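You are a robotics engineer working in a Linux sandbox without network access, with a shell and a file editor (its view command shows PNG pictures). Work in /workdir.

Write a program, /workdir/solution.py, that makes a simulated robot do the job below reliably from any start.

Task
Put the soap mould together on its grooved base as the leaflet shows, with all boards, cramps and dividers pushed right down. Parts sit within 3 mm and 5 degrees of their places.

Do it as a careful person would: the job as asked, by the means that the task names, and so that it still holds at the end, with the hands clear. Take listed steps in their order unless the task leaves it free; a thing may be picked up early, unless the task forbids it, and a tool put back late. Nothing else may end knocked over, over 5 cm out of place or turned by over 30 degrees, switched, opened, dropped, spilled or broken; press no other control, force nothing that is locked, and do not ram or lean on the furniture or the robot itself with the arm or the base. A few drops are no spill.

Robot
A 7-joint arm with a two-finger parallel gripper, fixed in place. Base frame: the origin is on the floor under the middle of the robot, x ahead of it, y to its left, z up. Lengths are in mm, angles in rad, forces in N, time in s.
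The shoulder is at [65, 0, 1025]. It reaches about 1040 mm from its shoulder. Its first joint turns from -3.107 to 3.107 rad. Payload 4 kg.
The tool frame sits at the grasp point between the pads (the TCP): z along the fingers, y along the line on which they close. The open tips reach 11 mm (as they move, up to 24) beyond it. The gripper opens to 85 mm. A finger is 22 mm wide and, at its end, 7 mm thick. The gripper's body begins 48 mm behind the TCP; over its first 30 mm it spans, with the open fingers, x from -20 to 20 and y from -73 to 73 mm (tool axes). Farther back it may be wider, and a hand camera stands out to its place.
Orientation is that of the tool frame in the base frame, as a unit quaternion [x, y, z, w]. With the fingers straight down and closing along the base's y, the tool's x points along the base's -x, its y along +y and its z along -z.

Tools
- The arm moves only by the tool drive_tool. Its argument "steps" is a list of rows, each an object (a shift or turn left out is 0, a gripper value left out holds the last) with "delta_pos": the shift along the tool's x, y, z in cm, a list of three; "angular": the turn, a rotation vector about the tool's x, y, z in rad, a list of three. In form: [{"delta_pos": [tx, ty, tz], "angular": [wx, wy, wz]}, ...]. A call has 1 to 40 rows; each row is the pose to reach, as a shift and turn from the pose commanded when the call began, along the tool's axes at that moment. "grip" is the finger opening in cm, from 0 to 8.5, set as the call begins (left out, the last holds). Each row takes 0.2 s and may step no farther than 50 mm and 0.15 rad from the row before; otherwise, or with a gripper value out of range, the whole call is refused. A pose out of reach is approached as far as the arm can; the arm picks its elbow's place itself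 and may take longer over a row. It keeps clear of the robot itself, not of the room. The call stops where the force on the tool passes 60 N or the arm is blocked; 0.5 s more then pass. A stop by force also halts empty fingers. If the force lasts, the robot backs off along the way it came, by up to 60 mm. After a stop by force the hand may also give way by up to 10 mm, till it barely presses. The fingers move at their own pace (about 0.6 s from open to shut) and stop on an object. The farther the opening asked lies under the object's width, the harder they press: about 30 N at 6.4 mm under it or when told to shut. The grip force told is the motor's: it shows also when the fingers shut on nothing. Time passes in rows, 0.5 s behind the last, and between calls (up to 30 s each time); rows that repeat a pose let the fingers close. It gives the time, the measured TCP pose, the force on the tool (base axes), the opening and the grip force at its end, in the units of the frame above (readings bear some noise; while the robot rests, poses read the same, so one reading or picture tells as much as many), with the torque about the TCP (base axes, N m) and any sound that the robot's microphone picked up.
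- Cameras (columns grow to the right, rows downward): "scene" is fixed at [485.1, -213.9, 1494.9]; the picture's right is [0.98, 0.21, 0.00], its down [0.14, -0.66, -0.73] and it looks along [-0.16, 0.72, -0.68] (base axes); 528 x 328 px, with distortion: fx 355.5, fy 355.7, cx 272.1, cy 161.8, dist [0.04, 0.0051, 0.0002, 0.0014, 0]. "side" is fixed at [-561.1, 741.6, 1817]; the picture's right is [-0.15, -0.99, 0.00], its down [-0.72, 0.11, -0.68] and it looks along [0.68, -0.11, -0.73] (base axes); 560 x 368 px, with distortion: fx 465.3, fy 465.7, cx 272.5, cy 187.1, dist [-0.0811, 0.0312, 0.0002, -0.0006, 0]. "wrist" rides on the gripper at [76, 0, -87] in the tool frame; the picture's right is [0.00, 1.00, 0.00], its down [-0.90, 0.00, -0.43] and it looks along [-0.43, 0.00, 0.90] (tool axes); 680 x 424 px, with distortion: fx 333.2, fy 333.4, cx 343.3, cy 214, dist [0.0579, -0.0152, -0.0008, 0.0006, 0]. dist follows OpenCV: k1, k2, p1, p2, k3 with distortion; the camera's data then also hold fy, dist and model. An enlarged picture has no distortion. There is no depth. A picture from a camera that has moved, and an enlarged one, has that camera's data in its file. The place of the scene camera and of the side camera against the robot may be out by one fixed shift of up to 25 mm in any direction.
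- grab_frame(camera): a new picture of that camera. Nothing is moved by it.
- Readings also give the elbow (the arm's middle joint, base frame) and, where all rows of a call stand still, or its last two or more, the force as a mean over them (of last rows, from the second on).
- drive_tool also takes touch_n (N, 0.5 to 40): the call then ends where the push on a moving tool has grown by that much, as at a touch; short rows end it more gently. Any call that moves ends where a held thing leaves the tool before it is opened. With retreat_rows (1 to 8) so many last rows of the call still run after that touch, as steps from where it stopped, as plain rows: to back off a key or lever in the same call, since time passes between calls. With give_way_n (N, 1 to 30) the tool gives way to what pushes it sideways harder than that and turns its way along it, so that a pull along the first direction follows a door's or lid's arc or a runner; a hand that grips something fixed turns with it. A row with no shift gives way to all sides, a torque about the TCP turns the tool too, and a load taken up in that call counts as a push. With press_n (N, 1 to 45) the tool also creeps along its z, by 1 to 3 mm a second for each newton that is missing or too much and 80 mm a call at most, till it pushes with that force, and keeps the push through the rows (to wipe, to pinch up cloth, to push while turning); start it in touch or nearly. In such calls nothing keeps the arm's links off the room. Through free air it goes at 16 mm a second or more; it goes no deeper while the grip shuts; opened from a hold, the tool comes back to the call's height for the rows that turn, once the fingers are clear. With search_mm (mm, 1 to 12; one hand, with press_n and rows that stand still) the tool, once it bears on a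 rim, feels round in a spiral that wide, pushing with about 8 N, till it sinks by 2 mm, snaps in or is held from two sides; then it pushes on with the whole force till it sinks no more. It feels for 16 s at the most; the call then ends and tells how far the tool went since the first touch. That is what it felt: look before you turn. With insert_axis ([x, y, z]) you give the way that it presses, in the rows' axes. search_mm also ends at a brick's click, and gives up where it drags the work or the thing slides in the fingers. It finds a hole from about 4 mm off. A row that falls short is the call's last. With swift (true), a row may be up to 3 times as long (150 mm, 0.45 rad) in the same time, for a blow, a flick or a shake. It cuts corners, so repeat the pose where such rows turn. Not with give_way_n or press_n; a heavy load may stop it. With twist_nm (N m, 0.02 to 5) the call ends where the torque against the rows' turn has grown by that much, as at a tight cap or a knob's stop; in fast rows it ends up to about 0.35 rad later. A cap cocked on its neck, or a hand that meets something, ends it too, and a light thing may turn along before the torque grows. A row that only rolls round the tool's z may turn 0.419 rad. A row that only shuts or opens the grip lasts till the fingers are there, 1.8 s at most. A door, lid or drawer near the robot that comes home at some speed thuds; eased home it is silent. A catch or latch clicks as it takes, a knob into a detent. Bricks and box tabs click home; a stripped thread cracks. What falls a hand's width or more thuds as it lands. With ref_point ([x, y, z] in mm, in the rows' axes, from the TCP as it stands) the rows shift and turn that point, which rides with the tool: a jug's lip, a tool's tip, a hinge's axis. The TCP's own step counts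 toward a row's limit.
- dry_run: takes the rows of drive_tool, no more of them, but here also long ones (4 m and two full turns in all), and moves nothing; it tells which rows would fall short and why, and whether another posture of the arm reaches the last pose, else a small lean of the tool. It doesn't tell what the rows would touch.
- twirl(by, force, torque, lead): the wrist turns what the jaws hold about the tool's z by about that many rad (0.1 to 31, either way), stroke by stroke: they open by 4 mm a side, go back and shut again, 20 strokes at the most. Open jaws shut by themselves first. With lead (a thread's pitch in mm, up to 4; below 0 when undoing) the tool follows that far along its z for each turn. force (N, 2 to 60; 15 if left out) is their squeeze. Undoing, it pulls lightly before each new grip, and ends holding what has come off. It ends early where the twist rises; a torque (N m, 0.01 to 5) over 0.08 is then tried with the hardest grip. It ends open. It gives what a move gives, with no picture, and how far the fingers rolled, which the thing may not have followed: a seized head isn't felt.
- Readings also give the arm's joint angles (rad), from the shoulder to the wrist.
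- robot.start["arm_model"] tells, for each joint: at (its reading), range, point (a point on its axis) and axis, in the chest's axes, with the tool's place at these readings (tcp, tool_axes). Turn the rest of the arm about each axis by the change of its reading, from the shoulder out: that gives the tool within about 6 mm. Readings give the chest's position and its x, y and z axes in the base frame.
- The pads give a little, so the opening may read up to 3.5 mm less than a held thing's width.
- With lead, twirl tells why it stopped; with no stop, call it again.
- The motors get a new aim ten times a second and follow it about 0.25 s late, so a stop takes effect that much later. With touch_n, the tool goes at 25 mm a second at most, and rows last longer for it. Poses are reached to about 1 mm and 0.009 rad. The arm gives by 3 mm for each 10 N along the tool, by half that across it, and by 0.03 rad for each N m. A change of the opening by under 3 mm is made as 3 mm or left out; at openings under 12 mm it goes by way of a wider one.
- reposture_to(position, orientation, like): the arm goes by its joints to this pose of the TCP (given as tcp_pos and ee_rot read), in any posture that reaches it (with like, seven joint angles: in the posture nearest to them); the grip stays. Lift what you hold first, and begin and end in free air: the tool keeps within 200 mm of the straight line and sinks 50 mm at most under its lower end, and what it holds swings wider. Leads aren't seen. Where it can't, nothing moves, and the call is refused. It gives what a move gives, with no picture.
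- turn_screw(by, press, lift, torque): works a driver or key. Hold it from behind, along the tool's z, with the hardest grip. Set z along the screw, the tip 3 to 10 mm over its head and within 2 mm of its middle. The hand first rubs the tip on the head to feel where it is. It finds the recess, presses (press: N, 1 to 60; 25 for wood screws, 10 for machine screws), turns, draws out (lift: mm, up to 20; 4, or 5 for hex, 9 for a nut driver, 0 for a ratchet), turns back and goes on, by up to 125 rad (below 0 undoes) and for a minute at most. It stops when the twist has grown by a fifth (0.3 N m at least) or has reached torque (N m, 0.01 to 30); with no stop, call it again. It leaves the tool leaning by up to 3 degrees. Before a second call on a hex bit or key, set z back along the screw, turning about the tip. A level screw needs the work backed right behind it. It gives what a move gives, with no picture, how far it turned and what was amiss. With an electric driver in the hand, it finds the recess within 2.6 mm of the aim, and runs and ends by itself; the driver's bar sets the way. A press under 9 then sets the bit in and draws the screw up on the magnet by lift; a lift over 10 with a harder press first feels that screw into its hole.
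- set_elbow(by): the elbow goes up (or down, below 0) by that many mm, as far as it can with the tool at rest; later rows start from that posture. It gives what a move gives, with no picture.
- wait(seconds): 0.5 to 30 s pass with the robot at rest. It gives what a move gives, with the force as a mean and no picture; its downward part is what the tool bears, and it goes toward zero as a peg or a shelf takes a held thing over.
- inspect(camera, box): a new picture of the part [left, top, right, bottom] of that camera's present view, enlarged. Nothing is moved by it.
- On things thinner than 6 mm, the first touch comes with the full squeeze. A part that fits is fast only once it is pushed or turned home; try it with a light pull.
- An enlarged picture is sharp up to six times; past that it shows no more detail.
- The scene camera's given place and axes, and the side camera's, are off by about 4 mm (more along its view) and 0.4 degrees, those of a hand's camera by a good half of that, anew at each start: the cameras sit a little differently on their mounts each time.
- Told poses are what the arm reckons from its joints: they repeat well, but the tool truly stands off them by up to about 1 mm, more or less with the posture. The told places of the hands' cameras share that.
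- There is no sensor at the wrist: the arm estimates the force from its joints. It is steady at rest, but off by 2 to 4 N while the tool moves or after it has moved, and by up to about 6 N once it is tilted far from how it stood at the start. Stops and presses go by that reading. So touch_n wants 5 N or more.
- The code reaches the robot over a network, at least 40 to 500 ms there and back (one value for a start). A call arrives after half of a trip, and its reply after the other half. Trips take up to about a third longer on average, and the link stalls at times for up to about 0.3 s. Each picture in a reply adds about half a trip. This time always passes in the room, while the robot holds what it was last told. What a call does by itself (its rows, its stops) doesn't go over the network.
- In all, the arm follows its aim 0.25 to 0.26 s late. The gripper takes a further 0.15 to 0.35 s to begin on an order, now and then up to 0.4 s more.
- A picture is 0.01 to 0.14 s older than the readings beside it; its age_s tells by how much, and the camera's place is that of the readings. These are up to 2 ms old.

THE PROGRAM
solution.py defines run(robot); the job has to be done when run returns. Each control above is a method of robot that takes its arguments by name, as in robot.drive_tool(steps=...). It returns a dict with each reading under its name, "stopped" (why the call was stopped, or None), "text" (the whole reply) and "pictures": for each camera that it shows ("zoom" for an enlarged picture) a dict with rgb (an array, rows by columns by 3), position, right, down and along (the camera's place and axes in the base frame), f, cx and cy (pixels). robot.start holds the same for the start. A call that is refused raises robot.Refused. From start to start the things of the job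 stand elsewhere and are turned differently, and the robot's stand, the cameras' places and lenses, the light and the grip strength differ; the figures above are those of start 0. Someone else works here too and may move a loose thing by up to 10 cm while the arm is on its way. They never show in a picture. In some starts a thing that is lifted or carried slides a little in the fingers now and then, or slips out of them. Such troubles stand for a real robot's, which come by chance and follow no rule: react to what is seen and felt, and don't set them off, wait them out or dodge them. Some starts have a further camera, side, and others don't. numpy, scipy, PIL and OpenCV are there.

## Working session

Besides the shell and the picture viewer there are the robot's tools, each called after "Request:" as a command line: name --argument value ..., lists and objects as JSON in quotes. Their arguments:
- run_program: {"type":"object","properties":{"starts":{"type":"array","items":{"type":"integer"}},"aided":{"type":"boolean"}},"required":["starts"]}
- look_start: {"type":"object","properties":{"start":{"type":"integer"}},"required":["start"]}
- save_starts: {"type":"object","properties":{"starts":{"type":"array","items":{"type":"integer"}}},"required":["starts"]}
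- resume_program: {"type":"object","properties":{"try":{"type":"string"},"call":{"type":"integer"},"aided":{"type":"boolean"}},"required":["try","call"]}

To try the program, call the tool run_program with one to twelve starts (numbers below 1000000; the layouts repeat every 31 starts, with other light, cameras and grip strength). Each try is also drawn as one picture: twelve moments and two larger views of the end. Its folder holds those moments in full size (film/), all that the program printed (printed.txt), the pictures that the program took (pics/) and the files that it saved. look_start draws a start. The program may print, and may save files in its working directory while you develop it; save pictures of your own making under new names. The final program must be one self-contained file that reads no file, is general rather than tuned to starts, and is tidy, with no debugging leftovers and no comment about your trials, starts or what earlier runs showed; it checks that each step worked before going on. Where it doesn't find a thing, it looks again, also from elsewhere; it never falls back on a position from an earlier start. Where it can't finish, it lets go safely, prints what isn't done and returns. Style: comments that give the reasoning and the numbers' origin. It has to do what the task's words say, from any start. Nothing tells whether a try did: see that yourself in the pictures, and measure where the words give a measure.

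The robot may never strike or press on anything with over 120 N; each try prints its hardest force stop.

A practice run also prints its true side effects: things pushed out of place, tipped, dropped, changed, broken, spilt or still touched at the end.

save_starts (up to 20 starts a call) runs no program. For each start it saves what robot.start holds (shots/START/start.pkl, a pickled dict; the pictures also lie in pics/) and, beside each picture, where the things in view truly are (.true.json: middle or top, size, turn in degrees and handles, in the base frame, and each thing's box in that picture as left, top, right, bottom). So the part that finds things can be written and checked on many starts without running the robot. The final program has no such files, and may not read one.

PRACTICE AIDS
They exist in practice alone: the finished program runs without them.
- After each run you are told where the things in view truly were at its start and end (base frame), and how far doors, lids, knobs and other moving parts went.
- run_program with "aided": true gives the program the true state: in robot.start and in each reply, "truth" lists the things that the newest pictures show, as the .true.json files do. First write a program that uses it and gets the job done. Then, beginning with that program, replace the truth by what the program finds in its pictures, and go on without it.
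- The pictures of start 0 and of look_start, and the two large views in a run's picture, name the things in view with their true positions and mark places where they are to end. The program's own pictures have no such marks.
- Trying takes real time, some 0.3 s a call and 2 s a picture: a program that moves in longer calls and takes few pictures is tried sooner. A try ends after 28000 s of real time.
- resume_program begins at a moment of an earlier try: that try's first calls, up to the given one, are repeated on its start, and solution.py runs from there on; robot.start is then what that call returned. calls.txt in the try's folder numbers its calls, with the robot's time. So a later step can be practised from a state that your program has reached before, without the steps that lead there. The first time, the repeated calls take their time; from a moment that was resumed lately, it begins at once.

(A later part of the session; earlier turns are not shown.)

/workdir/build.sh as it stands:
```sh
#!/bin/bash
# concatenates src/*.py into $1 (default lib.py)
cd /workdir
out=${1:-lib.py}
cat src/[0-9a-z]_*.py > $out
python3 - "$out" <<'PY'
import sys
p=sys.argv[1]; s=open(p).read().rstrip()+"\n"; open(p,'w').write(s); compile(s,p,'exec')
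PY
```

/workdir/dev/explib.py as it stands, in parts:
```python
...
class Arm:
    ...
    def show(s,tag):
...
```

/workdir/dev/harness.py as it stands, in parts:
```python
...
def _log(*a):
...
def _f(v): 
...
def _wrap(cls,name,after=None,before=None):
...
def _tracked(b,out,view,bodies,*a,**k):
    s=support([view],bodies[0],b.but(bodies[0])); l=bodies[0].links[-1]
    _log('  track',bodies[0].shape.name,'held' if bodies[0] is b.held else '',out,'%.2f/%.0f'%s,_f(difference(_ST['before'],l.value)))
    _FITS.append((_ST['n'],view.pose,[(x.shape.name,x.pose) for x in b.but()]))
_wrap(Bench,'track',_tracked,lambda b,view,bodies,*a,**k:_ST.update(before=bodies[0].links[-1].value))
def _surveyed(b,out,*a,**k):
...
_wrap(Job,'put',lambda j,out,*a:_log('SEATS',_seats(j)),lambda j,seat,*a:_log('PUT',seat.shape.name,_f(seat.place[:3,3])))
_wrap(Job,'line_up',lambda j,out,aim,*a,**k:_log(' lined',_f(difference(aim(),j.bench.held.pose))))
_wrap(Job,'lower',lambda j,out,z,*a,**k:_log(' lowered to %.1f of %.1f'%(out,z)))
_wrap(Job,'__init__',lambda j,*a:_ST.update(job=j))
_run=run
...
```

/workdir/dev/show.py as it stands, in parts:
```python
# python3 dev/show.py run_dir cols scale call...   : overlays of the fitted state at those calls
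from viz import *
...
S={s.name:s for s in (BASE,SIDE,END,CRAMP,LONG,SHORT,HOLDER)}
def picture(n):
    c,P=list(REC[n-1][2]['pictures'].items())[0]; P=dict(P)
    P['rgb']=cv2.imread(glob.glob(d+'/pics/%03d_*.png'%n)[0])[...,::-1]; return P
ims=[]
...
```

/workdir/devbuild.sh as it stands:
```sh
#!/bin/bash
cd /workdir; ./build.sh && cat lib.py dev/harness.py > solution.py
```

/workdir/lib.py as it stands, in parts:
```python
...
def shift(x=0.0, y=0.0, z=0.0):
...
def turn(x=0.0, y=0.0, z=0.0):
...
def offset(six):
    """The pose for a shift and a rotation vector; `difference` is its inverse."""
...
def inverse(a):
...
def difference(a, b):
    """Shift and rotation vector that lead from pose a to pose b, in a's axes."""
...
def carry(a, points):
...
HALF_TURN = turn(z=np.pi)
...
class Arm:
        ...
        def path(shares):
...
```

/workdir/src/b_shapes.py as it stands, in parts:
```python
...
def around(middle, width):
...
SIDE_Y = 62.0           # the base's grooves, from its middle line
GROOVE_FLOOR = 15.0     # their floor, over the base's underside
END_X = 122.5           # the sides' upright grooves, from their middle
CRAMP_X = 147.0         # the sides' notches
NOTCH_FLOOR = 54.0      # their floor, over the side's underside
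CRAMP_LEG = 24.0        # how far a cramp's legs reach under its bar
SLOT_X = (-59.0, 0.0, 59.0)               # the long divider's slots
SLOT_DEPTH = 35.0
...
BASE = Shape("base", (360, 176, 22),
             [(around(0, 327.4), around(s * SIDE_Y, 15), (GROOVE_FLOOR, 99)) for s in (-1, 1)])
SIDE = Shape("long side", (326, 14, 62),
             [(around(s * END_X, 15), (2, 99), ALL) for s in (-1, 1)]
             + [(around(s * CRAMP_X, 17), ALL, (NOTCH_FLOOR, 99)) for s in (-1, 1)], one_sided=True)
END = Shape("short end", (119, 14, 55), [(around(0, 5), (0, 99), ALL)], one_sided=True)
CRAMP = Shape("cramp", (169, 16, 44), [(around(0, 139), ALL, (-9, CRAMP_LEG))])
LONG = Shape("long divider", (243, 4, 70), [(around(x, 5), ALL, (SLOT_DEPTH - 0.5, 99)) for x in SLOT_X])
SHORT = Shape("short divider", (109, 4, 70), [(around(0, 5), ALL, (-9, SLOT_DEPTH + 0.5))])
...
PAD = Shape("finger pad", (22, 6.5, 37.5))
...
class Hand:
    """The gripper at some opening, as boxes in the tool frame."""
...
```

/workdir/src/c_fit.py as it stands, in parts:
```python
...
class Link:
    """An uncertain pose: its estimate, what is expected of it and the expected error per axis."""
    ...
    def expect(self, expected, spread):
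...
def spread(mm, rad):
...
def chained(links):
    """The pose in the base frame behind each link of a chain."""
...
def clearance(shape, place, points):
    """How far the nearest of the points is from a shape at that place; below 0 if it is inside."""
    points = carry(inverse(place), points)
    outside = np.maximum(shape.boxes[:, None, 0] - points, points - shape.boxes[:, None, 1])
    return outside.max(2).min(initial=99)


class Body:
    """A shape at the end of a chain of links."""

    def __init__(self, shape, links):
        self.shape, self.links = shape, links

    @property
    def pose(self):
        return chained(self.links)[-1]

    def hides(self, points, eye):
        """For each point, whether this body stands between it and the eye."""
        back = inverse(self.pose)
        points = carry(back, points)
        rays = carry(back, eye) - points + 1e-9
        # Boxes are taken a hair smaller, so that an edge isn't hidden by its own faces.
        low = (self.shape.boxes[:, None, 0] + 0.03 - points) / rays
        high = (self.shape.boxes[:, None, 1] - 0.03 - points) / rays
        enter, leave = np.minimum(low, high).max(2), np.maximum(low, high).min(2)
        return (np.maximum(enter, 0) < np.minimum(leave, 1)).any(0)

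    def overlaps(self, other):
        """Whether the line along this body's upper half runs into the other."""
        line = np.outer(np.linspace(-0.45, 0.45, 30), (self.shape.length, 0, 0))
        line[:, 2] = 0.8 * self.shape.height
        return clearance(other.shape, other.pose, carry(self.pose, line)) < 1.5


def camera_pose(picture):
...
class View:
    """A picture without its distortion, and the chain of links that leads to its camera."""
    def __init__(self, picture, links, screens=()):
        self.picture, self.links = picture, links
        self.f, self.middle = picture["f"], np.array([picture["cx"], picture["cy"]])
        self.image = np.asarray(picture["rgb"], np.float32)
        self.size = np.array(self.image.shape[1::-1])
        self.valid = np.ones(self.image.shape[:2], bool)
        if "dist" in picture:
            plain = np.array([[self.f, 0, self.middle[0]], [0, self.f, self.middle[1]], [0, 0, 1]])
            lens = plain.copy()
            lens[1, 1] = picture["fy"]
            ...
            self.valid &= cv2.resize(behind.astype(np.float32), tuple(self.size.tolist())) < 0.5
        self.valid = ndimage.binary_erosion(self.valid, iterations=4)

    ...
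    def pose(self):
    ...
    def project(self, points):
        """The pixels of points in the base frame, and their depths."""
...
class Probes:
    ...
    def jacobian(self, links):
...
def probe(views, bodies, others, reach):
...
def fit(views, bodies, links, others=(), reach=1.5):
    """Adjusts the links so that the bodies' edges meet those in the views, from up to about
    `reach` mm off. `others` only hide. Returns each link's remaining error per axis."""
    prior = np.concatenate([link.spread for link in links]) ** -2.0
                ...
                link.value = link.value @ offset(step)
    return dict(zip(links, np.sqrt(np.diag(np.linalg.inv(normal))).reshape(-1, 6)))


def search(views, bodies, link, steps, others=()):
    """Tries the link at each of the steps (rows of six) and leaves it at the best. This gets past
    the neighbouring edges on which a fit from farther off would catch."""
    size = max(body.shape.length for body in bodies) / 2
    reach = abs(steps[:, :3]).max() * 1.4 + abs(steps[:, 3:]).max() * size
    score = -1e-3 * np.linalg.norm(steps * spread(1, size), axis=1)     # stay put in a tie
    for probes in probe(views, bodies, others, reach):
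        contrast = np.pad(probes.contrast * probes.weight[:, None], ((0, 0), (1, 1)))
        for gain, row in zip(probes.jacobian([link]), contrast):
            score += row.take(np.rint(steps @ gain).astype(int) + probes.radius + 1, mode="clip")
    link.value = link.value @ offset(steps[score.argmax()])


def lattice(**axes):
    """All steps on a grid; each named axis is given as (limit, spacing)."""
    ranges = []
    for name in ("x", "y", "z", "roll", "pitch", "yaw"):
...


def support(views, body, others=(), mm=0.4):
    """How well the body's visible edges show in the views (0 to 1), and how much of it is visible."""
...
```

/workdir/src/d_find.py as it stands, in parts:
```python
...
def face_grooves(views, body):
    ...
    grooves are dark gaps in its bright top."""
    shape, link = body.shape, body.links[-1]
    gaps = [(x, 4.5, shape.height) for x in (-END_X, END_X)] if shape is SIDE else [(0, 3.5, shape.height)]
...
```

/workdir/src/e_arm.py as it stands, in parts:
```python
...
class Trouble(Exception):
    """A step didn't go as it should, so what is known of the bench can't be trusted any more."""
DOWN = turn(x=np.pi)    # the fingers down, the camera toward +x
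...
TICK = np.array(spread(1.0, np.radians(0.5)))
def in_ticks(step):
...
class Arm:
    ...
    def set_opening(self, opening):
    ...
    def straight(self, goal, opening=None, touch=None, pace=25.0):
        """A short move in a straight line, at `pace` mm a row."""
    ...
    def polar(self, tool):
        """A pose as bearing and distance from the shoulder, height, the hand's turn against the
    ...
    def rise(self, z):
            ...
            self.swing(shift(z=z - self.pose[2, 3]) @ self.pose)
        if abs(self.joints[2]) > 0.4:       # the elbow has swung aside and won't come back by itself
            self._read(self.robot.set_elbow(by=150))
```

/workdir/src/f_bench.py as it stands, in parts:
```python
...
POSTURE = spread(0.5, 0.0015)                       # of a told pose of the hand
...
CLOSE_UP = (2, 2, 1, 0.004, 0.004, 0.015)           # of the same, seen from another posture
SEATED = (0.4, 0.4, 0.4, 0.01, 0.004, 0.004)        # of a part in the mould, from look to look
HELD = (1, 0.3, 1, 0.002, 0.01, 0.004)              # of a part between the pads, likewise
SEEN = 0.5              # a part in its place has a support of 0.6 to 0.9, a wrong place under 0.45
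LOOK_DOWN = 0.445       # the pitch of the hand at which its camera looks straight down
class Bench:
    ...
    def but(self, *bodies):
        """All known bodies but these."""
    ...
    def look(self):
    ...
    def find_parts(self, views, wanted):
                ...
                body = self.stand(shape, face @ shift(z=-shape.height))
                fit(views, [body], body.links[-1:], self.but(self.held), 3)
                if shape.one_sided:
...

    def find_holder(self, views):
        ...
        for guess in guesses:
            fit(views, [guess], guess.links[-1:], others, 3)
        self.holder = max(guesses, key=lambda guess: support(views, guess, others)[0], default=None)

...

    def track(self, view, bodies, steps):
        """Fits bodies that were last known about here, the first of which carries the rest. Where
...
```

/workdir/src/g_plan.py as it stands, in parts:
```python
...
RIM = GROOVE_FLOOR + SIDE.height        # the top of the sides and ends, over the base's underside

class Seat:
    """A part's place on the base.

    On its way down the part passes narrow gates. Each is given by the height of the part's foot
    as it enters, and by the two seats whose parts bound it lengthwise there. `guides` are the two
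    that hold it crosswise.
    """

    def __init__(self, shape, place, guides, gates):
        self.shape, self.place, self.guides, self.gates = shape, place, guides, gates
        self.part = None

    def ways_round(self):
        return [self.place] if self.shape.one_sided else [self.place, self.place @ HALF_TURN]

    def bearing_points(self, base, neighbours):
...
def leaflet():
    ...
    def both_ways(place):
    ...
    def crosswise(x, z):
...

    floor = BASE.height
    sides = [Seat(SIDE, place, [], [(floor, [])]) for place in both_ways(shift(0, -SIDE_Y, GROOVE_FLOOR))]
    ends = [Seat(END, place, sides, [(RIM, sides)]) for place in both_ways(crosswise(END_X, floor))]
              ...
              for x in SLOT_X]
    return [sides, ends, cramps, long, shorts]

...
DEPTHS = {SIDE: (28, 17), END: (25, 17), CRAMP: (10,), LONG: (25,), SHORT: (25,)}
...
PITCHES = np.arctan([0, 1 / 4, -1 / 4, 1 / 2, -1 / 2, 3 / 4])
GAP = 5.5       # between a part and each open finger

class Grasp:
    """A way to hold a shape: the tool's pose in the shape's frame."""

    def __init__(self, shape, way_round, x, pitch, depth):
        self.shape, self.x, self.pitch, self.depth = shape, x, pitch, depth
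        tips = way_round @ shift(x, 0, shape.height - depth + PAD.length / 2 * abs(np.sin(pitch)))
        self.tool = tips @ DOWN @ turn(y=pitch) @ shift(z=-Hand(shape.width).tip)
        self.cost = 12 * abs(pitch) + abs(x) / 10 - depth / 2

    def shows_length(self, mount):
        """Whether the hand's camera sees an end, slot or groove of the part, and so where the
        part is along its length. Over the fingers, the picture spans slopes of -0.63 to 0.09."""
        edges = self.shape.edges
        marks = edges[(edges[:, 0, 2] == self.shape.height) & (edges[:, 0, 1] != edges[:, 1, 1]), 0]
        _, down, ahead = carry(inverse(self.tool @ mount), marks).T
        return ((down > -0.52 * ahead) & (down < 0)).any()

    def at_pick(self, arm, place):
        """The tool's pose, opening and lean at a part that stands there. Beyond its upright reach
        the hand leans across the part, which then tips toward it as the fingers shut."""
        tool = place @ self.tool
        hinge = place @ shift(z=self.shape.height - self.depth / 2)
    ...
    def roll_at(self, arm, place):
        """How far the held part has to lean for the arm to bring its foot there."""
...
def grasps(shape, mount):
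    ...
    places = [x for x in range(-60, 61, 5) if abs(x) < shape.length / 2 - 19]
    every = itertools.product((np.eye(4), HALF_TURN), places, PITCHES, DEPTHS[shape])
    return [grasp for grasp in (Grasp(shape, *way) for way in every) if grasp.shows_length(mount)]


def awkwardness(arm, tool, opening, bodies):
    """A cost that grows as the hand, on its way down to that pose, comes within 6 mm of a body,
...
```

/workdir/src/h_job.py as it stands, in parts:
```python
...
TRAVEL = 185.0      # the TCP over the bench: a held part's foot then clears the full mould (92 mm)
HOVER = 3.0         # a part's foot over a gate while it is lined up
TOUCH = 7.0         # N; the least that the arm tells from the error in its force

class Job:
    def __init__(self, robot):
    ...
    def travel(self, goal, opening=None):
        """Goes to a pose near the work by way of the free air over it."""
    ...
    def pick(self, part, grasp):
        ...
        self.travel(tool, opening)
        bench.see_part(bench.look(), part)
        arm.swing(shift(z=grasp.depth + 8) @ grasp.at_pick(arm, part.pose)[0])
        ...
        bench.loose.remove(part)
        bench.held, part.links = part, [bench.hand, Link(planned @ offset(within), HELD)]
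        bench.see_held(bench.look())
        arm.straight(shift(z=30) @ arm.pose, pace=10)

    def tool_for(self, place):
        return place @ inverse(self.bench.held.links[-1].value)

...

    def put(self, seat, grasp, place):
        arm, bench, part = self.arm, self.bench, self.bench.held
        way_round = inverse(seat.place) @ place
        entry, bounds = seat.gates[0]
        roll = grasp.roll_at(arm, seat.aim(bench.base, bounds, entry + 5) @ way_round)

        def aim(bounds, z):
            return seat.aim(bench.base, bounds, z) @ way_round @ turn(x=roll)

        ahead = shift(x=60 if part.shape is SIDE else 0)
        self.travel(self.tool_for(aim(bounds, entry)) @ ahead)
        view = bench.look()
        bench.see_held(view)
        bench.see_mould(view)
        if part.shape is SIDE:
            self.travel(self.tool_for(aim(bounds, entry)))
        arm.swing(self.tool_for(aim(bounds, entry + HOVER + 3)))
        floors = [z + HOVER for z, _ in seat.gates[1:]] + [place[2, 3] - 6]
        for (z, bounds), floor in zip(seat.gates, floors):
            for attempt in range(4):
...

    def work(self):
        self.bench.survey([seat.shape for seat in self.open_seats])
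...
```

View /workdir/tmp/a.png

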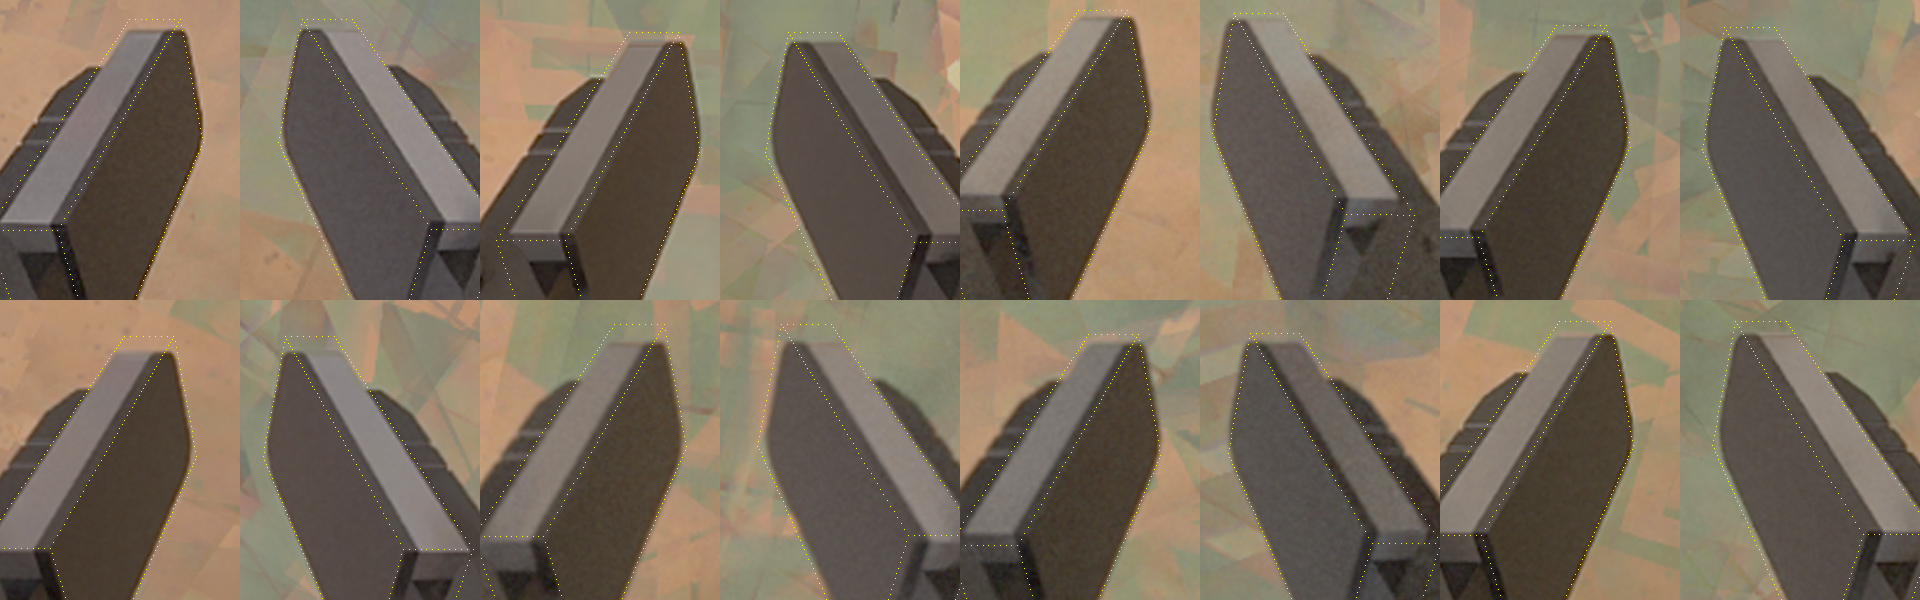

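```bash
cd /workdir && ls runs/015_start23/pics/*.png | wc -l; ls runs/015_start23/pics/*.png | tail -3; python3 - <<'EOF'
s=open('dev/show.py').read()
s=s.replace("glob.glob(d+'/pics/%03d_*.png'%n)[0]","FILES[sum(1 for r in REC[:n] if r[2].get('pictures'))-1]")
s=s.replace("def picture(n):","FILES=sorted([f for f in glob.glob(d+'/pics/*.png') if '/000_' not in f],key=lambda f:int(os.path.basename(f).split('_')[0]))\ndef picture(n):")
s=s.replace("ims=[]\n","ims=[]\nif os.path.exists('tmp/a.png'): os.remove('tmp/a.png')\n")
open('dev/show.py','w').write(s)
import pickle
print(sum(1 for r in pickle.load(open('runs/015_start23/rec.pkl','rb'))[1] if r[2].get('pictures')))
EOF
python3 dev/show.py runs/015_start23 2 1.3 155 157 159 161
```

```text
69
runs/015_start23/pics/186_wrist.png
runs/015_start23/pics/188_wrist.png
runs/015_start23/pics/190_wrist.png
66
```

View /workdir/tmp/a.png

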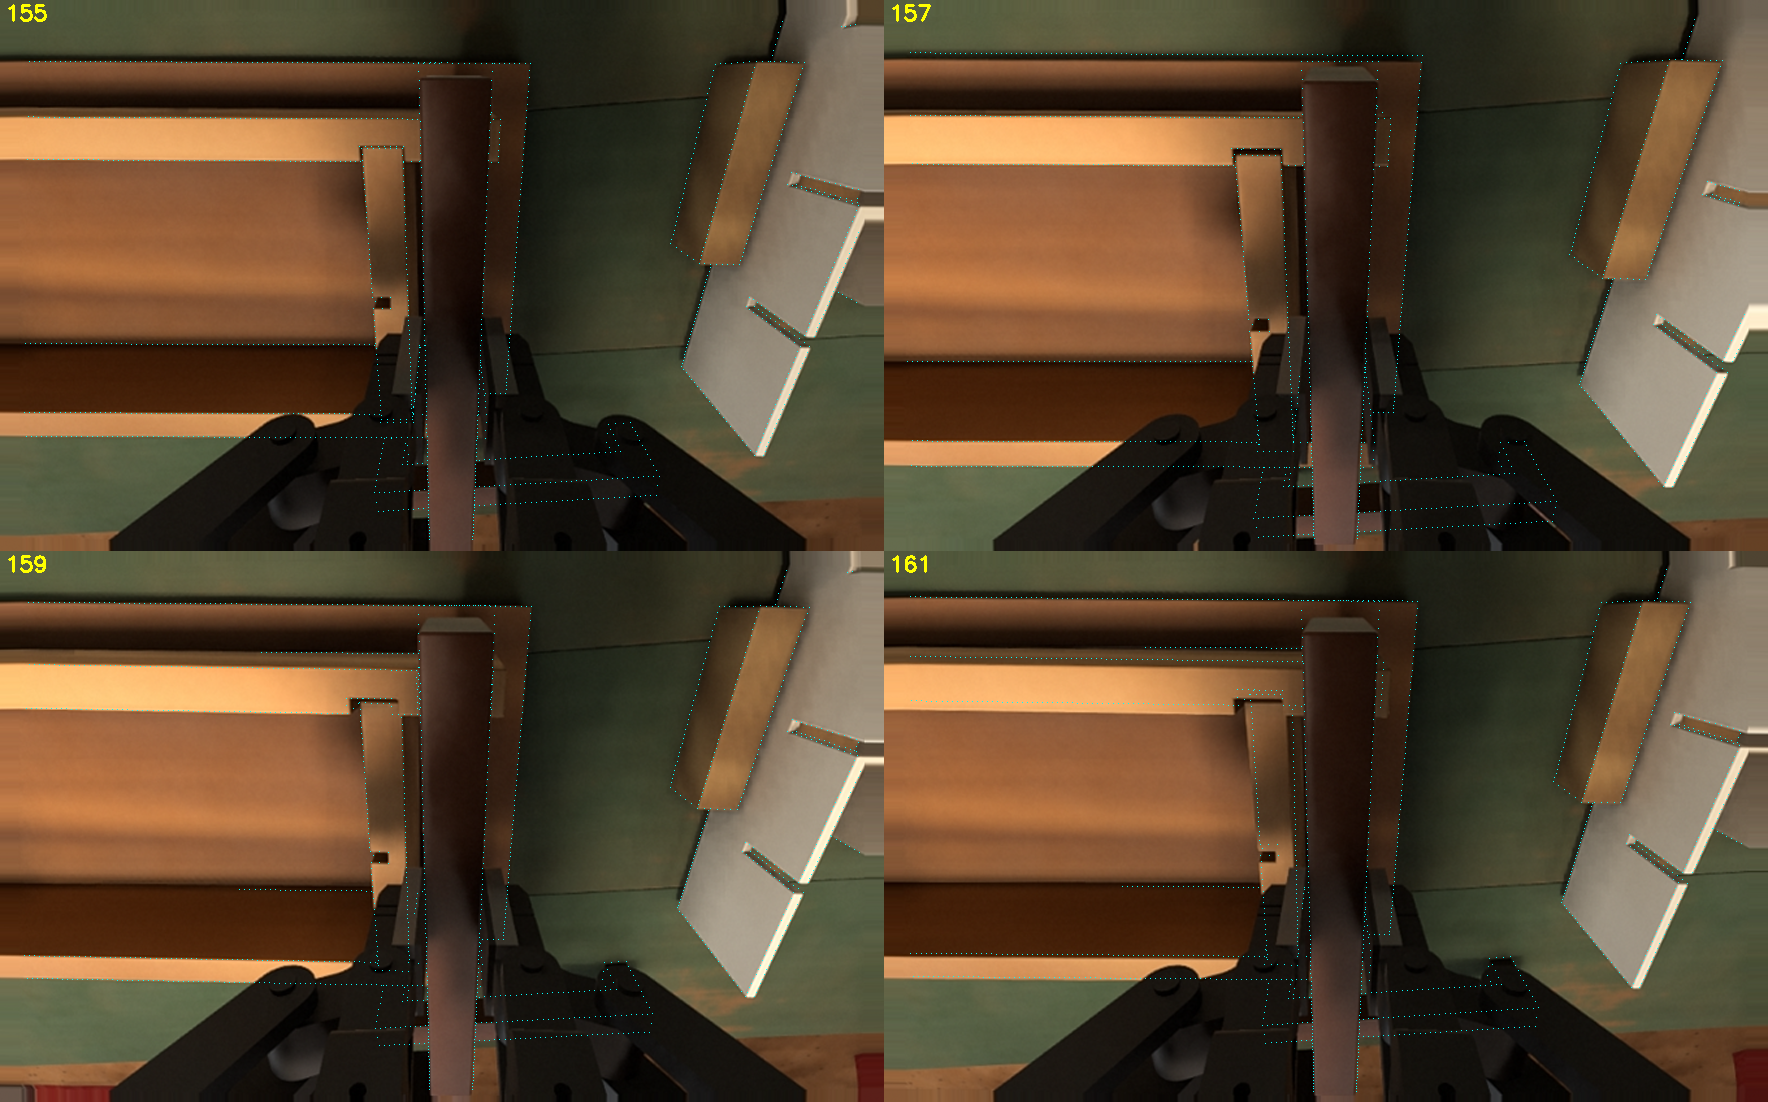

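```bash
cd /workdir && cut -c1-170 runs/015_start23/log.txt | awk '$1>=134' | grep "track cramp"
python3 dev/show.py runs/015_start23 2 1.2 140 142 147 149
```

```text
 136  266.4   track cramp  True 0.64/13 [0.62 -0.51 -0.33|-0 -1 -0]
 138  269.3   track cramp  True 0.77/15 [-0.67 0.19 1.08|-0 -1 0]
 140  271.9   track cramp  True 0.77/14 [0.04 0.45 -0.88|-0 2 -0]
 142  274.7   track cramp held True 0.76/12 [0.31 0.11 -0.38|-0 -9 0]
 147  285.3   track cramp held True 0.80/14 [0.73 0.11 0.66|-0 -9 1]
 149  287.8   track cramp held True 0.86/14 [-1.93 -0.07 0.69|0 -6 0]
 151  289.9   track cramp held True 0.86/14 [-0.15 -0.01 0.04|0 2 -0]
 153  291.7   track cramp held True 0.86/14 [-0.70 0.00 0.04|0 -1 0]
 155  293.8   track cramp held True 0.85/14 [-0.00 -0.00 -0.10|0 2 -0]
 157  297.6   track cramp held True 0.74/14 [-1.40 0.11 1.49|-0 27 2]
 159  300.3   track cramp held True 0.78/14 [-1.62 -0.01 -0.62|0 9 -2]
 161  302.3   track cramp held True 0.81/14 [-1.30 -0.02 -0.03|0 10 1]
```

View /workdir/tmp/a.png

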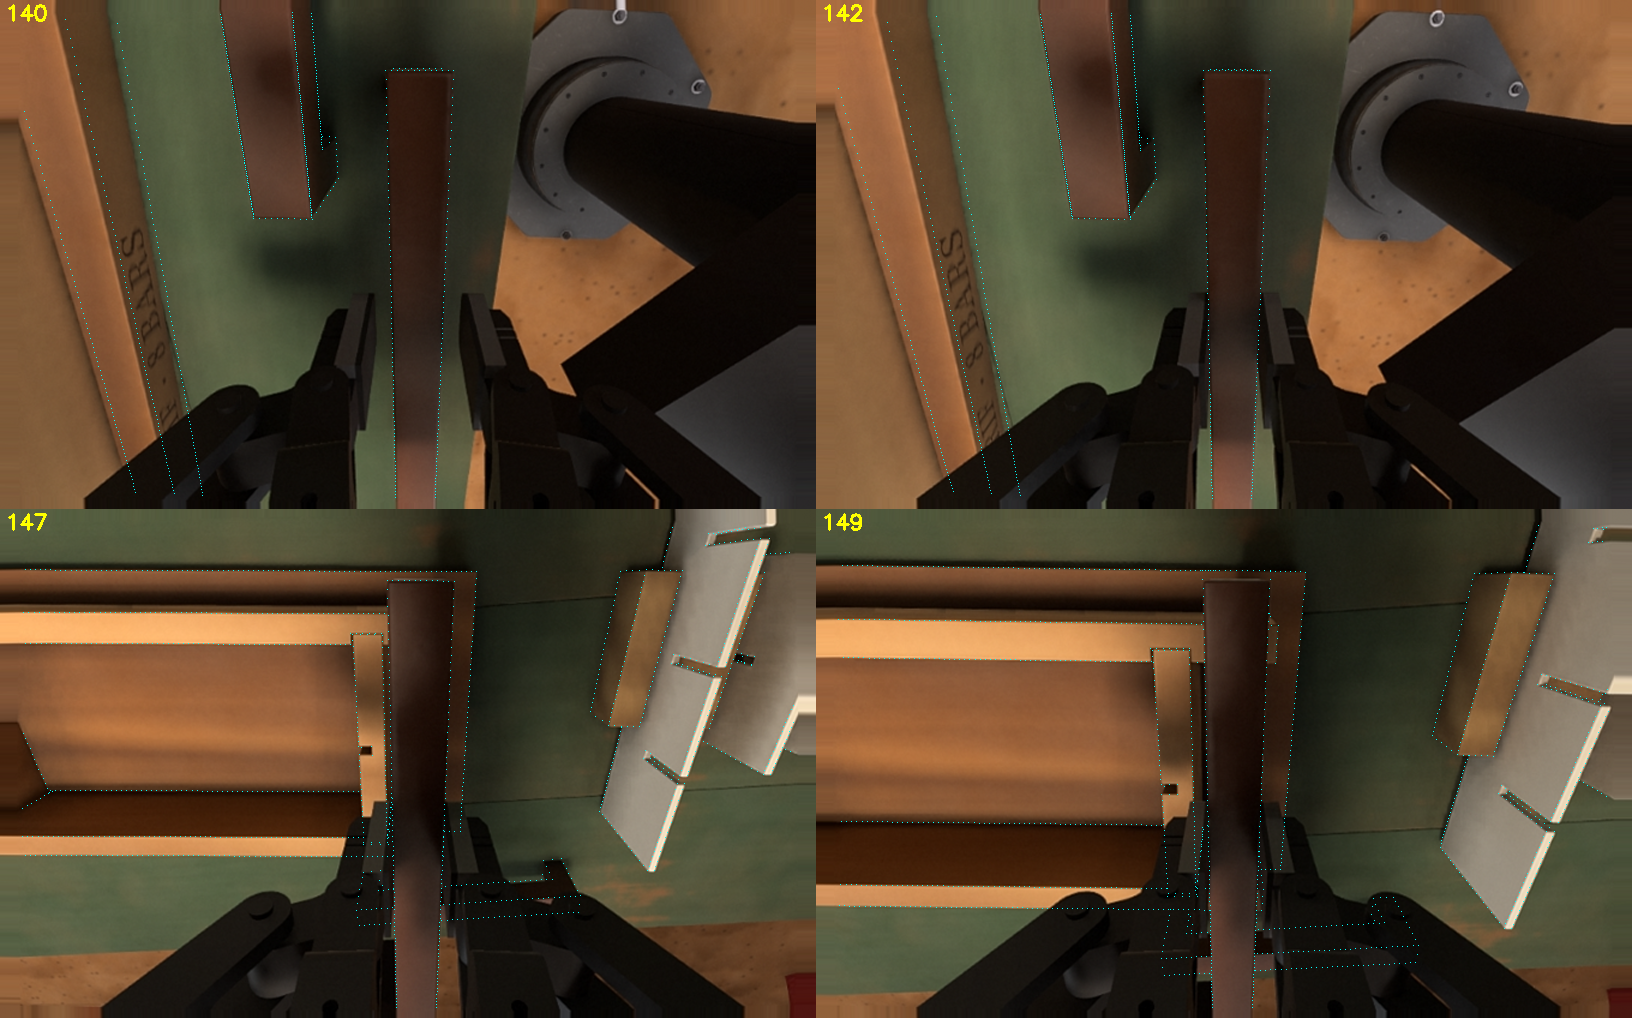

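```bash
cd /workdir && python3 - <<'EOF'
s=open('src/c_fit.py').read()
s=s.replace('''    """A shape at the end of a chain of links."""

    def __init__(self, shape, links):
        self.shape, self.links = shape, links
''','''    """A shape at the end of a chain of links, one of which is its own."""

    def __init__(self, shape, links):
        self.shape, self.links, self.link = shape, links, links[-1]

    def attach(self, links, place, error, pivot=(0, 0, 0)):
        """Hangs the body on another chain. Its own link then turns it about the pivot."""
        self.link = Link(place @ shift(*pivot), error)
        self.links = links + [self.link, Link(inverse(shift(*pivot)), error)]
''')
a=s.index("    def hides(self"); b=s.index("    def overlaps")
s=s[:a]+'''    def hides(self, points, eye):
        """For each point, whether this body stands between it and the eye."""
        back = inverse(self.pose)
        points, eye = carry(back, points), carry(back, eye)
        enter, leave = 0.0, 1.0
        for axis in range(3):
            # Boxes are taken a hair smaller, so that an edge isn't hidden by its own faces.
            low, high = (self.shape.boxes[:, :, axis] + (0.03, -0.03)).T[:, :, None] - points[:, axis]
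            ray = eye[axis] - points[:, axis] + 1e-9
            low, high = low / ray, high / ray
            enter = np.maximum(enter, np.minimum(low, high))
            leave = np.minimum(leave, np.maximum(low, high))
        return (enter < leave).any(0)

'''+s[b:]
s=s.replace('''    points = carry(inverse(place), points)
    outside = np.maximum(shape.boxes[:, None, 0] - points, points - shape.boxes[:, None, 1])
    return outside.max(2).min(initial=99)
''','''    points = carry(inverse(place), points).T.copy()
    outside = np.maximum(shape.boxes[:, 0, :, None] - points, points - shape.boxes[:, 1, :, None])
    return outside.max(1).min(initial=99)
''')
s=s.replace("self.valid = ndimage.binary_erosion(self.valid, iterations=4)","self.valid = cv2.erode(self.valid.astype(np.uint8), np.ones((9, 9)), borderValue=0) > 0")
s=s.replace('''    `reach` mm off. `others` only hide. Returns each link's remaining error per axis."""''','''    `reach` mm off. `others` only hide."""''')
s=s.replace('''    return dict(zip(links, np.sqrt(np.diag(np.linalg.inv(normal))).reshape(-1, 6)))
''','')
a=s.index("def search("); b=s.index("def lattice")
s=s[:a]+'''def search(views, bodies, link, steps, others=()):
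    """Which of the link's steps (rows of six) lays the bodies' edges on the most contrast, and by
    how many edge pieces' worth it beats staying. This gets past the neighbouring edges on which
    a fit from farther off would catch."""
    size = max(body.shape.length for body in bodies) / 2
    reach = abs(steps[:, :3]).max() * 1.4 + abs(steps[:, 3:]).max() * size
    score = -1e-3 * np.linalg.norm(steps * spread(1, size), axis=1)     # the shortest in a tie
    for probes in probe(views, bodies, others, reach):
        contrast = np.pad(probes.contrast * probes.weight[:, None], ((0, 0), (1, 1)))
        for gain, row in zip(probes.jacobian([link]), contrast):
            score += row.take((steps @ gain + probes.radius + 1.5).astype(int), mode="clip")
            score -= row[probes.radius + 1]
    return steps[score.argmax()], score.max()


'''+s[b:]
open('src/c_fit.py','w').write(s)

s=open('src/d_find.py').read()
s=s.replace("shape, link = body.shape, body.links[-1]","shape, link = body.shape, body.link")
open('src/d_find.py','w').write(s)

s=open('src/f_bench.py').read()
s=s.replace("body.links[-1:]","[body.link]").replace("guess.links[-1:]","[guess.link]").replace(".links[-1]",".link")
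s=s.replace('''SEATED = (0.4, 0.4, 0.4, 0.01, 0.004, 0.004)        # of a part in the mould, from look to look
HELD = (1, 0.3, 1, 0.002, 0.01, 0.004)              # of a part between the pads, likewise
''','''SEATED = (0.3, 0.3, 0.1, 0.004, 0.001, 0.003)       # of a part in the mould, from look to look
HELD = (0.5, 0.4, 0.4, 0.002, 0.012, 0.004)         # of a part between the pads
''')
a=s.index("    def track(")
s=s[:a]+'''    def look_closely(self, point):
        """The whole picture, and the part round a point (tool frame) enlarged three times."""
        whole = self.look()
        half = whole.size // 6
        middle = np.clip(whole.project(carry(self.arm.pose, point))[0].astype(int), half, whole.size - half)
        reply = self.arm.robot.inspect(camera="wrist", box=np.r_[middle - half, middle + half].tolist())
        picture = reply["pictures"]["zoom"]
        aside = Link(inverse(camera_pose(whole.picture)) @ camera_pose(picture), POSTURE)
        return [whole, View(picture, whole.links + [aside], [Body(Hand(self.arm.opening), [self.hand])])]

    def track(self, views, bodies, steps):
        """Fits bodies where they were last known; the first carries the rest. It is moved by one
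        of the steps only if that matches the pictures clearly better. Tells whether it is there."""
        first, links, others = bodies[0], [body.link for body in bodies], self.but(*bodies)

        def settle():
            fit(views, bodies, links, others, 1.0)
            return (*support(views, first, self.but(first)), [link.value for link in links])

        before, expected = [link.value for link in links], first.link.expected
        shown, amount, values = settle()
        step, gain = search(views, bodies, first.link, steps, others)
        if gain > 2.5:
            first.link.expect(first.link.value @ offset(step), first.link.spread)
            for link, value in zip(links[1:], before[1:]):
                link.value = value
            moved = settle()
            if moved[0] > shown + 0.03:
                shown, amount, values = moved
                expected = values[0]
        there = shown > SEEN and amount > 4
        first.link.expected = expected
        for link, value in zip(links, values if there else before):
            link.value = value
        return there

    def see_part(self, part):
        part.link.spread = np.array(CLOSE_UP)
        if not self.track([self.look()], [part], lattice(x=(5, 0.5), y=(4, 0.5), yaw=(0.015, 0.005))):
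            raise Trouble(f"the {part.shape.name} is no longer where it was")

    def see_mould(self, views):
        self.base.link.expect(self.base.link.value, CLOSE_UP)
        for part in self.seated:        # a seated part may wander within its play, but stays down
            wandered = difference(part.link.expected, part.link.value) * (1, 1, 0, 0, 0, 1)
            part.link.expect(part.link.expected @ offset(wandered), SEATED)
        if not self.track(views, self.mould, lattice(x=(4, 0.5), y=(4, 0.5), yaw=(0.012, 0.004))):
            raise Trouble("the base is no longer where it was")

    def see_held(self, views):
        if abs(self.arm.opening - self.held.shape.width) > 3:
            raise Trouble(f"the {self.held.shape.name} is not in the fingers")
        if not self.track(views, [self.held], lattice(x=(6, 0.2), z=(4, 1), pitch=(0.1, 0.0125))):
            raise Trouble(f"the {self.held.shape.name} has shifted in the fingers")


'''
open('src/f_bench.py','w').write(s)

s=open('src/g_plan.py').read()
a=s.index("class Seat:"); b=s.index("    def ways_round")
s=s[:a]+'''class Seat:
    """A part's place on the base, and the way down to it.

    Heights are those of the part's foot. It is in free air down to `clear`. At `rim` its two
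    lower corners (a cramp's: the inner ones) pass what bounds it lengthwise: the parts in the
    seats `bounds`. The parts in `guides` hold it crosswise. Some parts meet a second narrows
    farther down; `waist` gives its height and its bounds.
    """

    def __init__(self, shape, place, clear, rim, bounds=(), guides=(), waist=None):
        self.shape, self.place, self.clear, self.rim = shape, place, clear, rim
        self.bounds, self.guides, self.waist = bounds, guides, waist
        self.part = None

'''+s[b:]
a=s.index("    floor = BASE.height\n"); b=s.index("    return [sides, ends")
s=s[:a]+'''    floor, notch = BASE.height, GROOVE_FLOOR + NOTCH_FLOOR
    sides = [Seat(SIDE, place, floor, floor) for place in both_ways(shift(0, -SIDE_Y, GROOVE_FLOOR))]
    ends = [Seat(END, place, RIM, RIM, sides, sides) for place in both_ways(crosswise(END_X, floor))]
    cramps = [Seat(CRAMP, place, RIM, notch, sides, sides, (RIM - CRAMP_LEG, sides))
              for place in both_ways(crosswise(CRAMP_X, notch - CRAMP_LEG))]
    long = [Seat(LONG, shift(z=floor), RIM, RIM, ends, ends)]
    shorts = [Seat(SHORT, crosswise(x, floor), floor + LONG.height, RIM, sides, long,
                   (floor + SLOT_DEPTH, long)) for x in SLOT_X]
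'''+s[b:]
a=s.index("class Grasp:"); b=s.index("    def at_pick")
s=s[:a]+'''class Grasp:
    """A way to hold a shape. `tool` is the tool's pose in the shape's frame; the camera is over
    the end at `sign` times x, and the fingers stand `x` from the middle toward that end."""

    def __init__(self, shape, sign, x, pitch, depth, mount):
        self.shape, self.sign, self.x, self.pitch, self.depth = shape, sign, x, pitch, depth
        tips = shift(x, 0, shape.height - depth + PAD.length / 2 * abs(np.sin(pitch)))
        self.tool = (turn(z=np.pi * (sign < 0)) @ tips @ DOWN @ turn(y=pitch)
                     @ shift(z=-Hand(shape.width).tip))
        self.pivot = carry(self.tool, (0, 0, Hand(shape.width).tip - depth / 2))
        # To know where the part is along its length, the camera has to see an end, slot or groove
        # of it. Over the fingers, the picture spans slopes of -0.63 to 0.09.
        edges, camera = shape.edges, self.tool @ mount
        marks = edges[(edges[:, 0, 2] == shape.height) & (edges[:, 0, 1] != edges[:, 1, 1]), 0]
        _, down, ahead = carry(inverse(camera), marks).T
        self.marks = marks[(down > -0.52 * ahead) & (down < 0)]
        # It is better still if it looks past the end, down to the corner that goes in first.
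        sees_foot = sign * camera[0, 3] > shape.length / 2 + 11
        self.cost = 12 * abs(pitch) + abs(x) / 10 - depth / 2 - 8 * sees_foot

'''+s[b:]
s=s.replace('''    every = itertools.product((np.eye(4), HALF_TURN), places, PITCHES, DEPTHS[shape])
    return [grasp for grasp in (Grasp(shape, *way) for way in every) if grasp.shows_length(mount)]
''','''    every = itertools.product((1, -1), places, PITCHES, DEPTHS[shape])
    return [grasp for grasp in (Grasp(shape, *way, mount) for way in every) if len(grasp.marks)]
''')
a=s.index("def awkwardness"); 
s=s[:a]+'''def obstacles(bodies, place):
    """The points of the bodies that a hand at a part in that place might touch."""
    points = np.concatenate([carry(body.pose, body.shape.outline) for body in bodies])
    x, y, z = carry(inverse(place), points).T
    return points[(abs(x) < 130) & (abs(y) < 90) & (z > 25)]


def awkwardness(arm, tool, opening, points):
    """A cost that grows as the hand comes within 6 mm of a point and as its last joint nears its stop."""
    room = clearance(Hand(opening), tool, points)
    return max(6 - room, 0) ** 2 + 10 * max(abs(arm.polar(tool)[3]) - 2.7, 0)


def choose(bench, seats):
    """The seat to fill next, with the part, grasp and way round for it. Parts are shared out
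    among all the open seats, so that the last one isn't left with a part that doesn't suit it."""
    arm, shape = bench.arm, seats[0].shape
    parts = [part for part in bench.loose if part.shape is shape]
    if not parts:
        raise Trouble(f"no {shape.name} is to be seen")
    ways = grasps(shape, bench.mount.value)

    def pick_costs(part):
        place = part.pose
        points = obstacles(bench.but(part), place)
        for grasp in ways:
            tool, opening, roll = grasp.at_pick(arm, place)
            yield grasp.cost + 60 * abs(roll) + awkwardness(arm, tool, opening, points)

    def put_costs(seat, place):
        points, over = obstacles(bench.but(), place), place @ shift(z=seat.clear + 8 - seat.place[2, 3])
        for grasp in ways:
            yield (400 * abs(grasp.roll_at(arm, over))
                   + awkwardness(arm, place @ grasp.tool, shape.width + 2 * GAP, points))

    picks, best = {part: list(pick_costs(part)) for part in parts}, {}
    for seat in seats:
        puts = np.array([list(put_costs(seat, bench.base.pose @ place)) for place in seat.ways_round()])
        for part in parts:
            costs = puts + picks[part]
            i, j = np.unravel_index(costs.argmin(), costs.shape)
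            best[seat, part] = costs[i, j], picks[part][j], seat, part, ways[j], seat.ways_round()[i]
    shares = [[best[pair] for pair in zip(order, parts)] for order in itertools.permutations(seats)]
    share = min(shares, key=lambda moves: sum(move[0] for move in moves))
    return min(share, key=lambda move: move[1])[2:]


'''
open('src/g_plan.py','w').write(s)

s=open('src/e_arm.py').read()
s=s.replace('''        if abs(self.joints[2]) > 0.4: ''','''        if abs(self.joints[2]) > 0.8: ''')
open('src/e_arm.py','w').write(s)

s=open('src/h_job.py').read()
s=s.replace("bench.see_part(bench.look(), part)","bench.see_part(part)")
s=s.replace('''        bench.held, part.links = part, [bench.hand, Link(planned @ offset(within), HELD)]
        bench.see_held(bench.look())
''','''        bench.held = part
        part.attach([bench.hand], planned @ offset(within), HELD, grasp.pivot)
        bench.see_held([bench.look()])
''')
a=s.index("    def tool_for("); b=s.index("    def work(")
s=s[:a]+'''    def put(self, seat, grasp, place):
        arm, bench, part = self.arm, self.bench, self.bench.held
        seat.place = place
        fitting = Fitting(bench, seat, grasp)
        if part.shape is SIDE:      # from over its seat the camera wouldn't see the groove's end
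            self.travel(fitting.tool_for(fitting.aim(seat.clear)) @ shift(x=60))
            fitting.see()
        self.travel(fitting.tool_for(fitting.aim(seat.clear)))
        fitting.see()
        fitting.insert()
        seen = difference(bench.base.pose @ place, part.pose) * (1, 1, 0, 0, 0, 1)
        part.attach(bench.base.links, place @ offset(seen), SEATED)
        bench.held, seat.part = None, part
        bench.seated.append(part)
        arm.set_opening(part.shape.width + 2 * GAP)
        arm.rise(bench.level + TRAVEL)
        bench.see_mould([bench.look()])

'''+s[b:]
s=s.replace('''class Job:''','''class Fitting:
    """Brings the held part down into its seat, by sight and by touch.

    The joints have 1 mm of play, which the neighbours' own play can use up lengthwise. So the
    part goes in as it would by hand: one corner first, well clear of its stop; then that corner
    is brought against the stop, which leaves all the play to the other.
    """

    def __init__(self, bench, seat, grasp):
        self.bench, self.arm, self.part, self.seat = bench, bench.arm, bench.held, seat
        self.sign, self.mark = grasp.sign, grasp.marks.mean(0) * (1, 0, 0.8)
        self.half = CRAMP_SPAN / 2 if seat.shape is CRAMP else seat.shape.length / 2
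        self.roll = grasp.roll_at(self.arm, seat.aim(bench.base, (), seat.clear + 8))

    def see(self):
        views = self.bench.look_closely(carry(self.in_hand, self.mark))
        self.bench.see_held(views)
        self.bench.see_mould(views)

    @property
    def in_hand(self):
        return chained(self.part.links[1:])[-1]

    def tool_for(self, place):
        return place @ inverse(self.in_hand)

    def aim(self, z, rise=0.0, snug=0.0, aside=0.0, bounds=None):
        """The part's pose with its first corner at height z and the other `rise` higher, shifted
        by `snug` toward the first corner's stop and by `aside` crosswise."""
        along = -snug if self.seat.shape is CRAMP else snug
        return (self.seat.aim(self.bench.base, bounds or self.seat.bounds, z)
                @ shift(self.sign * (self.half + along), aside)
                @ turn(self.roll, self.sign * rise / (2 * self.half)) @ shift(-self.sign * self.half))

    def corner_heights(self):
        corners = np.outer((1, -1), (self.sign * self.half, 0, 0))
        return carry(inverse(self.bench.base.pose) @ self.part.pose, corners)[:, 2]

    def line_up(self, station, *aim):
        """Brings a point of the part's foot (1: the first corner, -1: the other) onto the aim, by
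        turns of moving and looking. A tick of roll or pitch moves the foot by half a tick of shift,
        so the two together reach a quarter of a millimetre."""
        foot = shift(self.sign * self.half * station)
        near = lattice(x=(1, 1), y=(1, 1), z=(1, 1), roll=(1, 1), pitch=(1, 1)) * TICK
        allowed = (0.45, 0.2, 0.9, 0.016, max(0.8 / self.half, 0.006), 0.006)
        for turns in range(6):
            goal, held = self.aim(*aim) @ foot, self.in_hand @ foot
            steps = np.vstack([np.zeros(6), in_ticks(difference(self.arm.pose, goal @ inverse(held))) + near])
            misses = np.array([difference(goal, self.arm.pose @ offset(step) @ held) for step in steps])
            misses = abs(misses) / allowed
            best = (misses ** 4).sum(1).argmin()
            if best == 0 or misses[0].max() < 1 + 0.1 * turns:
                return
            self.arm.straight(self.arm.pose @ offset(steps[best]), pace=5)
            self.see()

    def lower(self, place, pace=2.0, touch=TOUCH):
        self.arm.straight(self.tool_for(place), touch=touch, pace=pace)
        self.see()

    def sink(self, by):
        """Lowers the part just as it is lined up."""
        self.lower(shift(*-by * self.bench.base.pose[:3, 2]) @ self.part.pose)

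    def hook_in(self, aside):
        """Gets both lower corners 3 mm under the rim; tells whether they are. A corner that lands
        on the rim turns the part in the pads before the arm feels it, so the strokes are short."""
        seat, tilt = self.seat, 6.0
        self.arm.straight(self.tool_for(self.aim(seat.clear + HOVER + 1, tilt, -1.2, aside)), pace=15)
        self.see()
        self.line_up(1, seat.clear + HOVER, tilt, -1.2, aside)
        self.sink(self.corner_heights()[0] - (seat.rim - 3))
        if self.corner_heights()[0] > seat.rim - 1.2:
            return False
        tilt = min(tilt, seat.rim - seat.place[2, 3] - 2)       # a side's groove is only 7 mm deep
        self.line_up(-0.4, seat.rim - 2.5, tilt, 0.7, aside)
        self.sink(self.corner_heights()[1] - (seat.rim - 3))
        return self.corner_heights().max() < seat.rim - 1.2

    def pass_waist(self, snug, aside):
        z, bounds = self.seat.waist
        self.lower(self.aim(z + HOVER, 0, snug, aside, bounds), pace=3)
        self.line_up(0, z + HOVER, 0, snug, aside, bounds)
        self.sink(self.corner_heights().mean() - (z - 4.5))
        return self.corner_heights().max() < z - 2

    def insert(self):
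        name, floor = self.part.shape.name, self.seat.place[2, 3]
        if not any(self.hook_in(aside) for aside in (0, 0, 0.35, -0.35, 0.7, -0.7)):
            raise Trouble(f"the {name} doesn't go in")
        tries = ((0, 0), (0.5, 0), (-0.5, 0), (0, 0.5), (0, -0.5))
        if self.seat.waist and not any(self.pass_waist(*nudge) for nudge in tries):
            raise Trouble(f"the {name} sticks halfway")
        if self.corner_heights().mean() > floor + 8:
            self.lower(self.aim(floor + 4, bounds=self.seat.waist and self.seat.waist[1]), pace=4)
        self.lower(self.aim(floor - 6, bounds=self.seat.waist and self.seat.waist[1]))
        if self.corner_heights().mean() > floor + 2:
            raise Trouble(f"the {name} doesn't go right down")


class Job:''')
open('src/h_job.py','w').write(s)
s=open('src/b_shapes.py').read()
s=s.replace("SLOT_X = ","CRAMP_SPAN = 139.0      # the room between them\nSLOT_X = ",1).replace("around(0, 139)","around(0, CRAMP_SPAN)")
open('src/b_shapes.py','w').write(s)

s=open('dev/harness.py').read()
s=s.replace("s=support([view],bodies[0],b.but(bodies[0])); l=bodies[0].links[-1]","s=support(view,bodies[0],b.but(bodies[0])); l=bodies[0].link")
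s=s.replace("    _FITS.append((_ST['n'],view.pose,[(x.shape.name,x.pose) for x in b.but()]))","    for i,v in enumerate(view): _FITS.append((_ST['n']-len(view)+1+i,v.pose,[(x.shape.name,x.pose) for x in b.but()]))")
s=s.replace("bodies[0].links[-1].value","bodies[0].link.value")
a=s.index("_wrap(Job,'line_up'"); b=s.index("_wrap(Job,'__init__'")
s=s[:a]+'''_wrap(Fitting,'line_up',lambda j,out,st,*aim:_log(' lined',st,_f(difference(j.aim(*aim)@shift(j.sign*j.half*st),j.part.pose@shift(j.sign*j.half*st)))))
_wrap(Fitting,'lower',lambda j,out,*a,**k:_log(' lowered to',_f(j.corner_heights()),'rim',j.seat.rim))
def _note(what):
    def f(j,out,*a):
        if not out: _log('MISS',what,a); _ST.setdefault('troubles',[]).append('%d:%s %s'%(_ST['n'],what,j.part.shape.name))
    return f
_wrap(Fitting,'hook_in',_note('hook')); _wrap(Fitting,'pass_waist',_note('waist'))
'''+s[b:]
open('dev/harness.py','w').write(s)
EOF
./devbuild.sh; cat > lg.sh <<'EOF'
#!/bin/bash
# lg.sh run from to [all]: compact log
if [ -z "$4" ]; then f='track.*True'; else f='^$'; fi
awk -v a=$2 -v b=$3 '$1>=a && $1<=b' /workdir/runs/$1/log.txt | grep -v "$f" | sed -E 's/ M \[[^]]*\]//; s/\.00//g; s/: the force on the tool changed.*//; s/ +/ /g; s/-0([] |])/0\1/g' | cut -c1-${W:-150}
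EOF
chmod +x lg.sh
```

```text
(no output)
```

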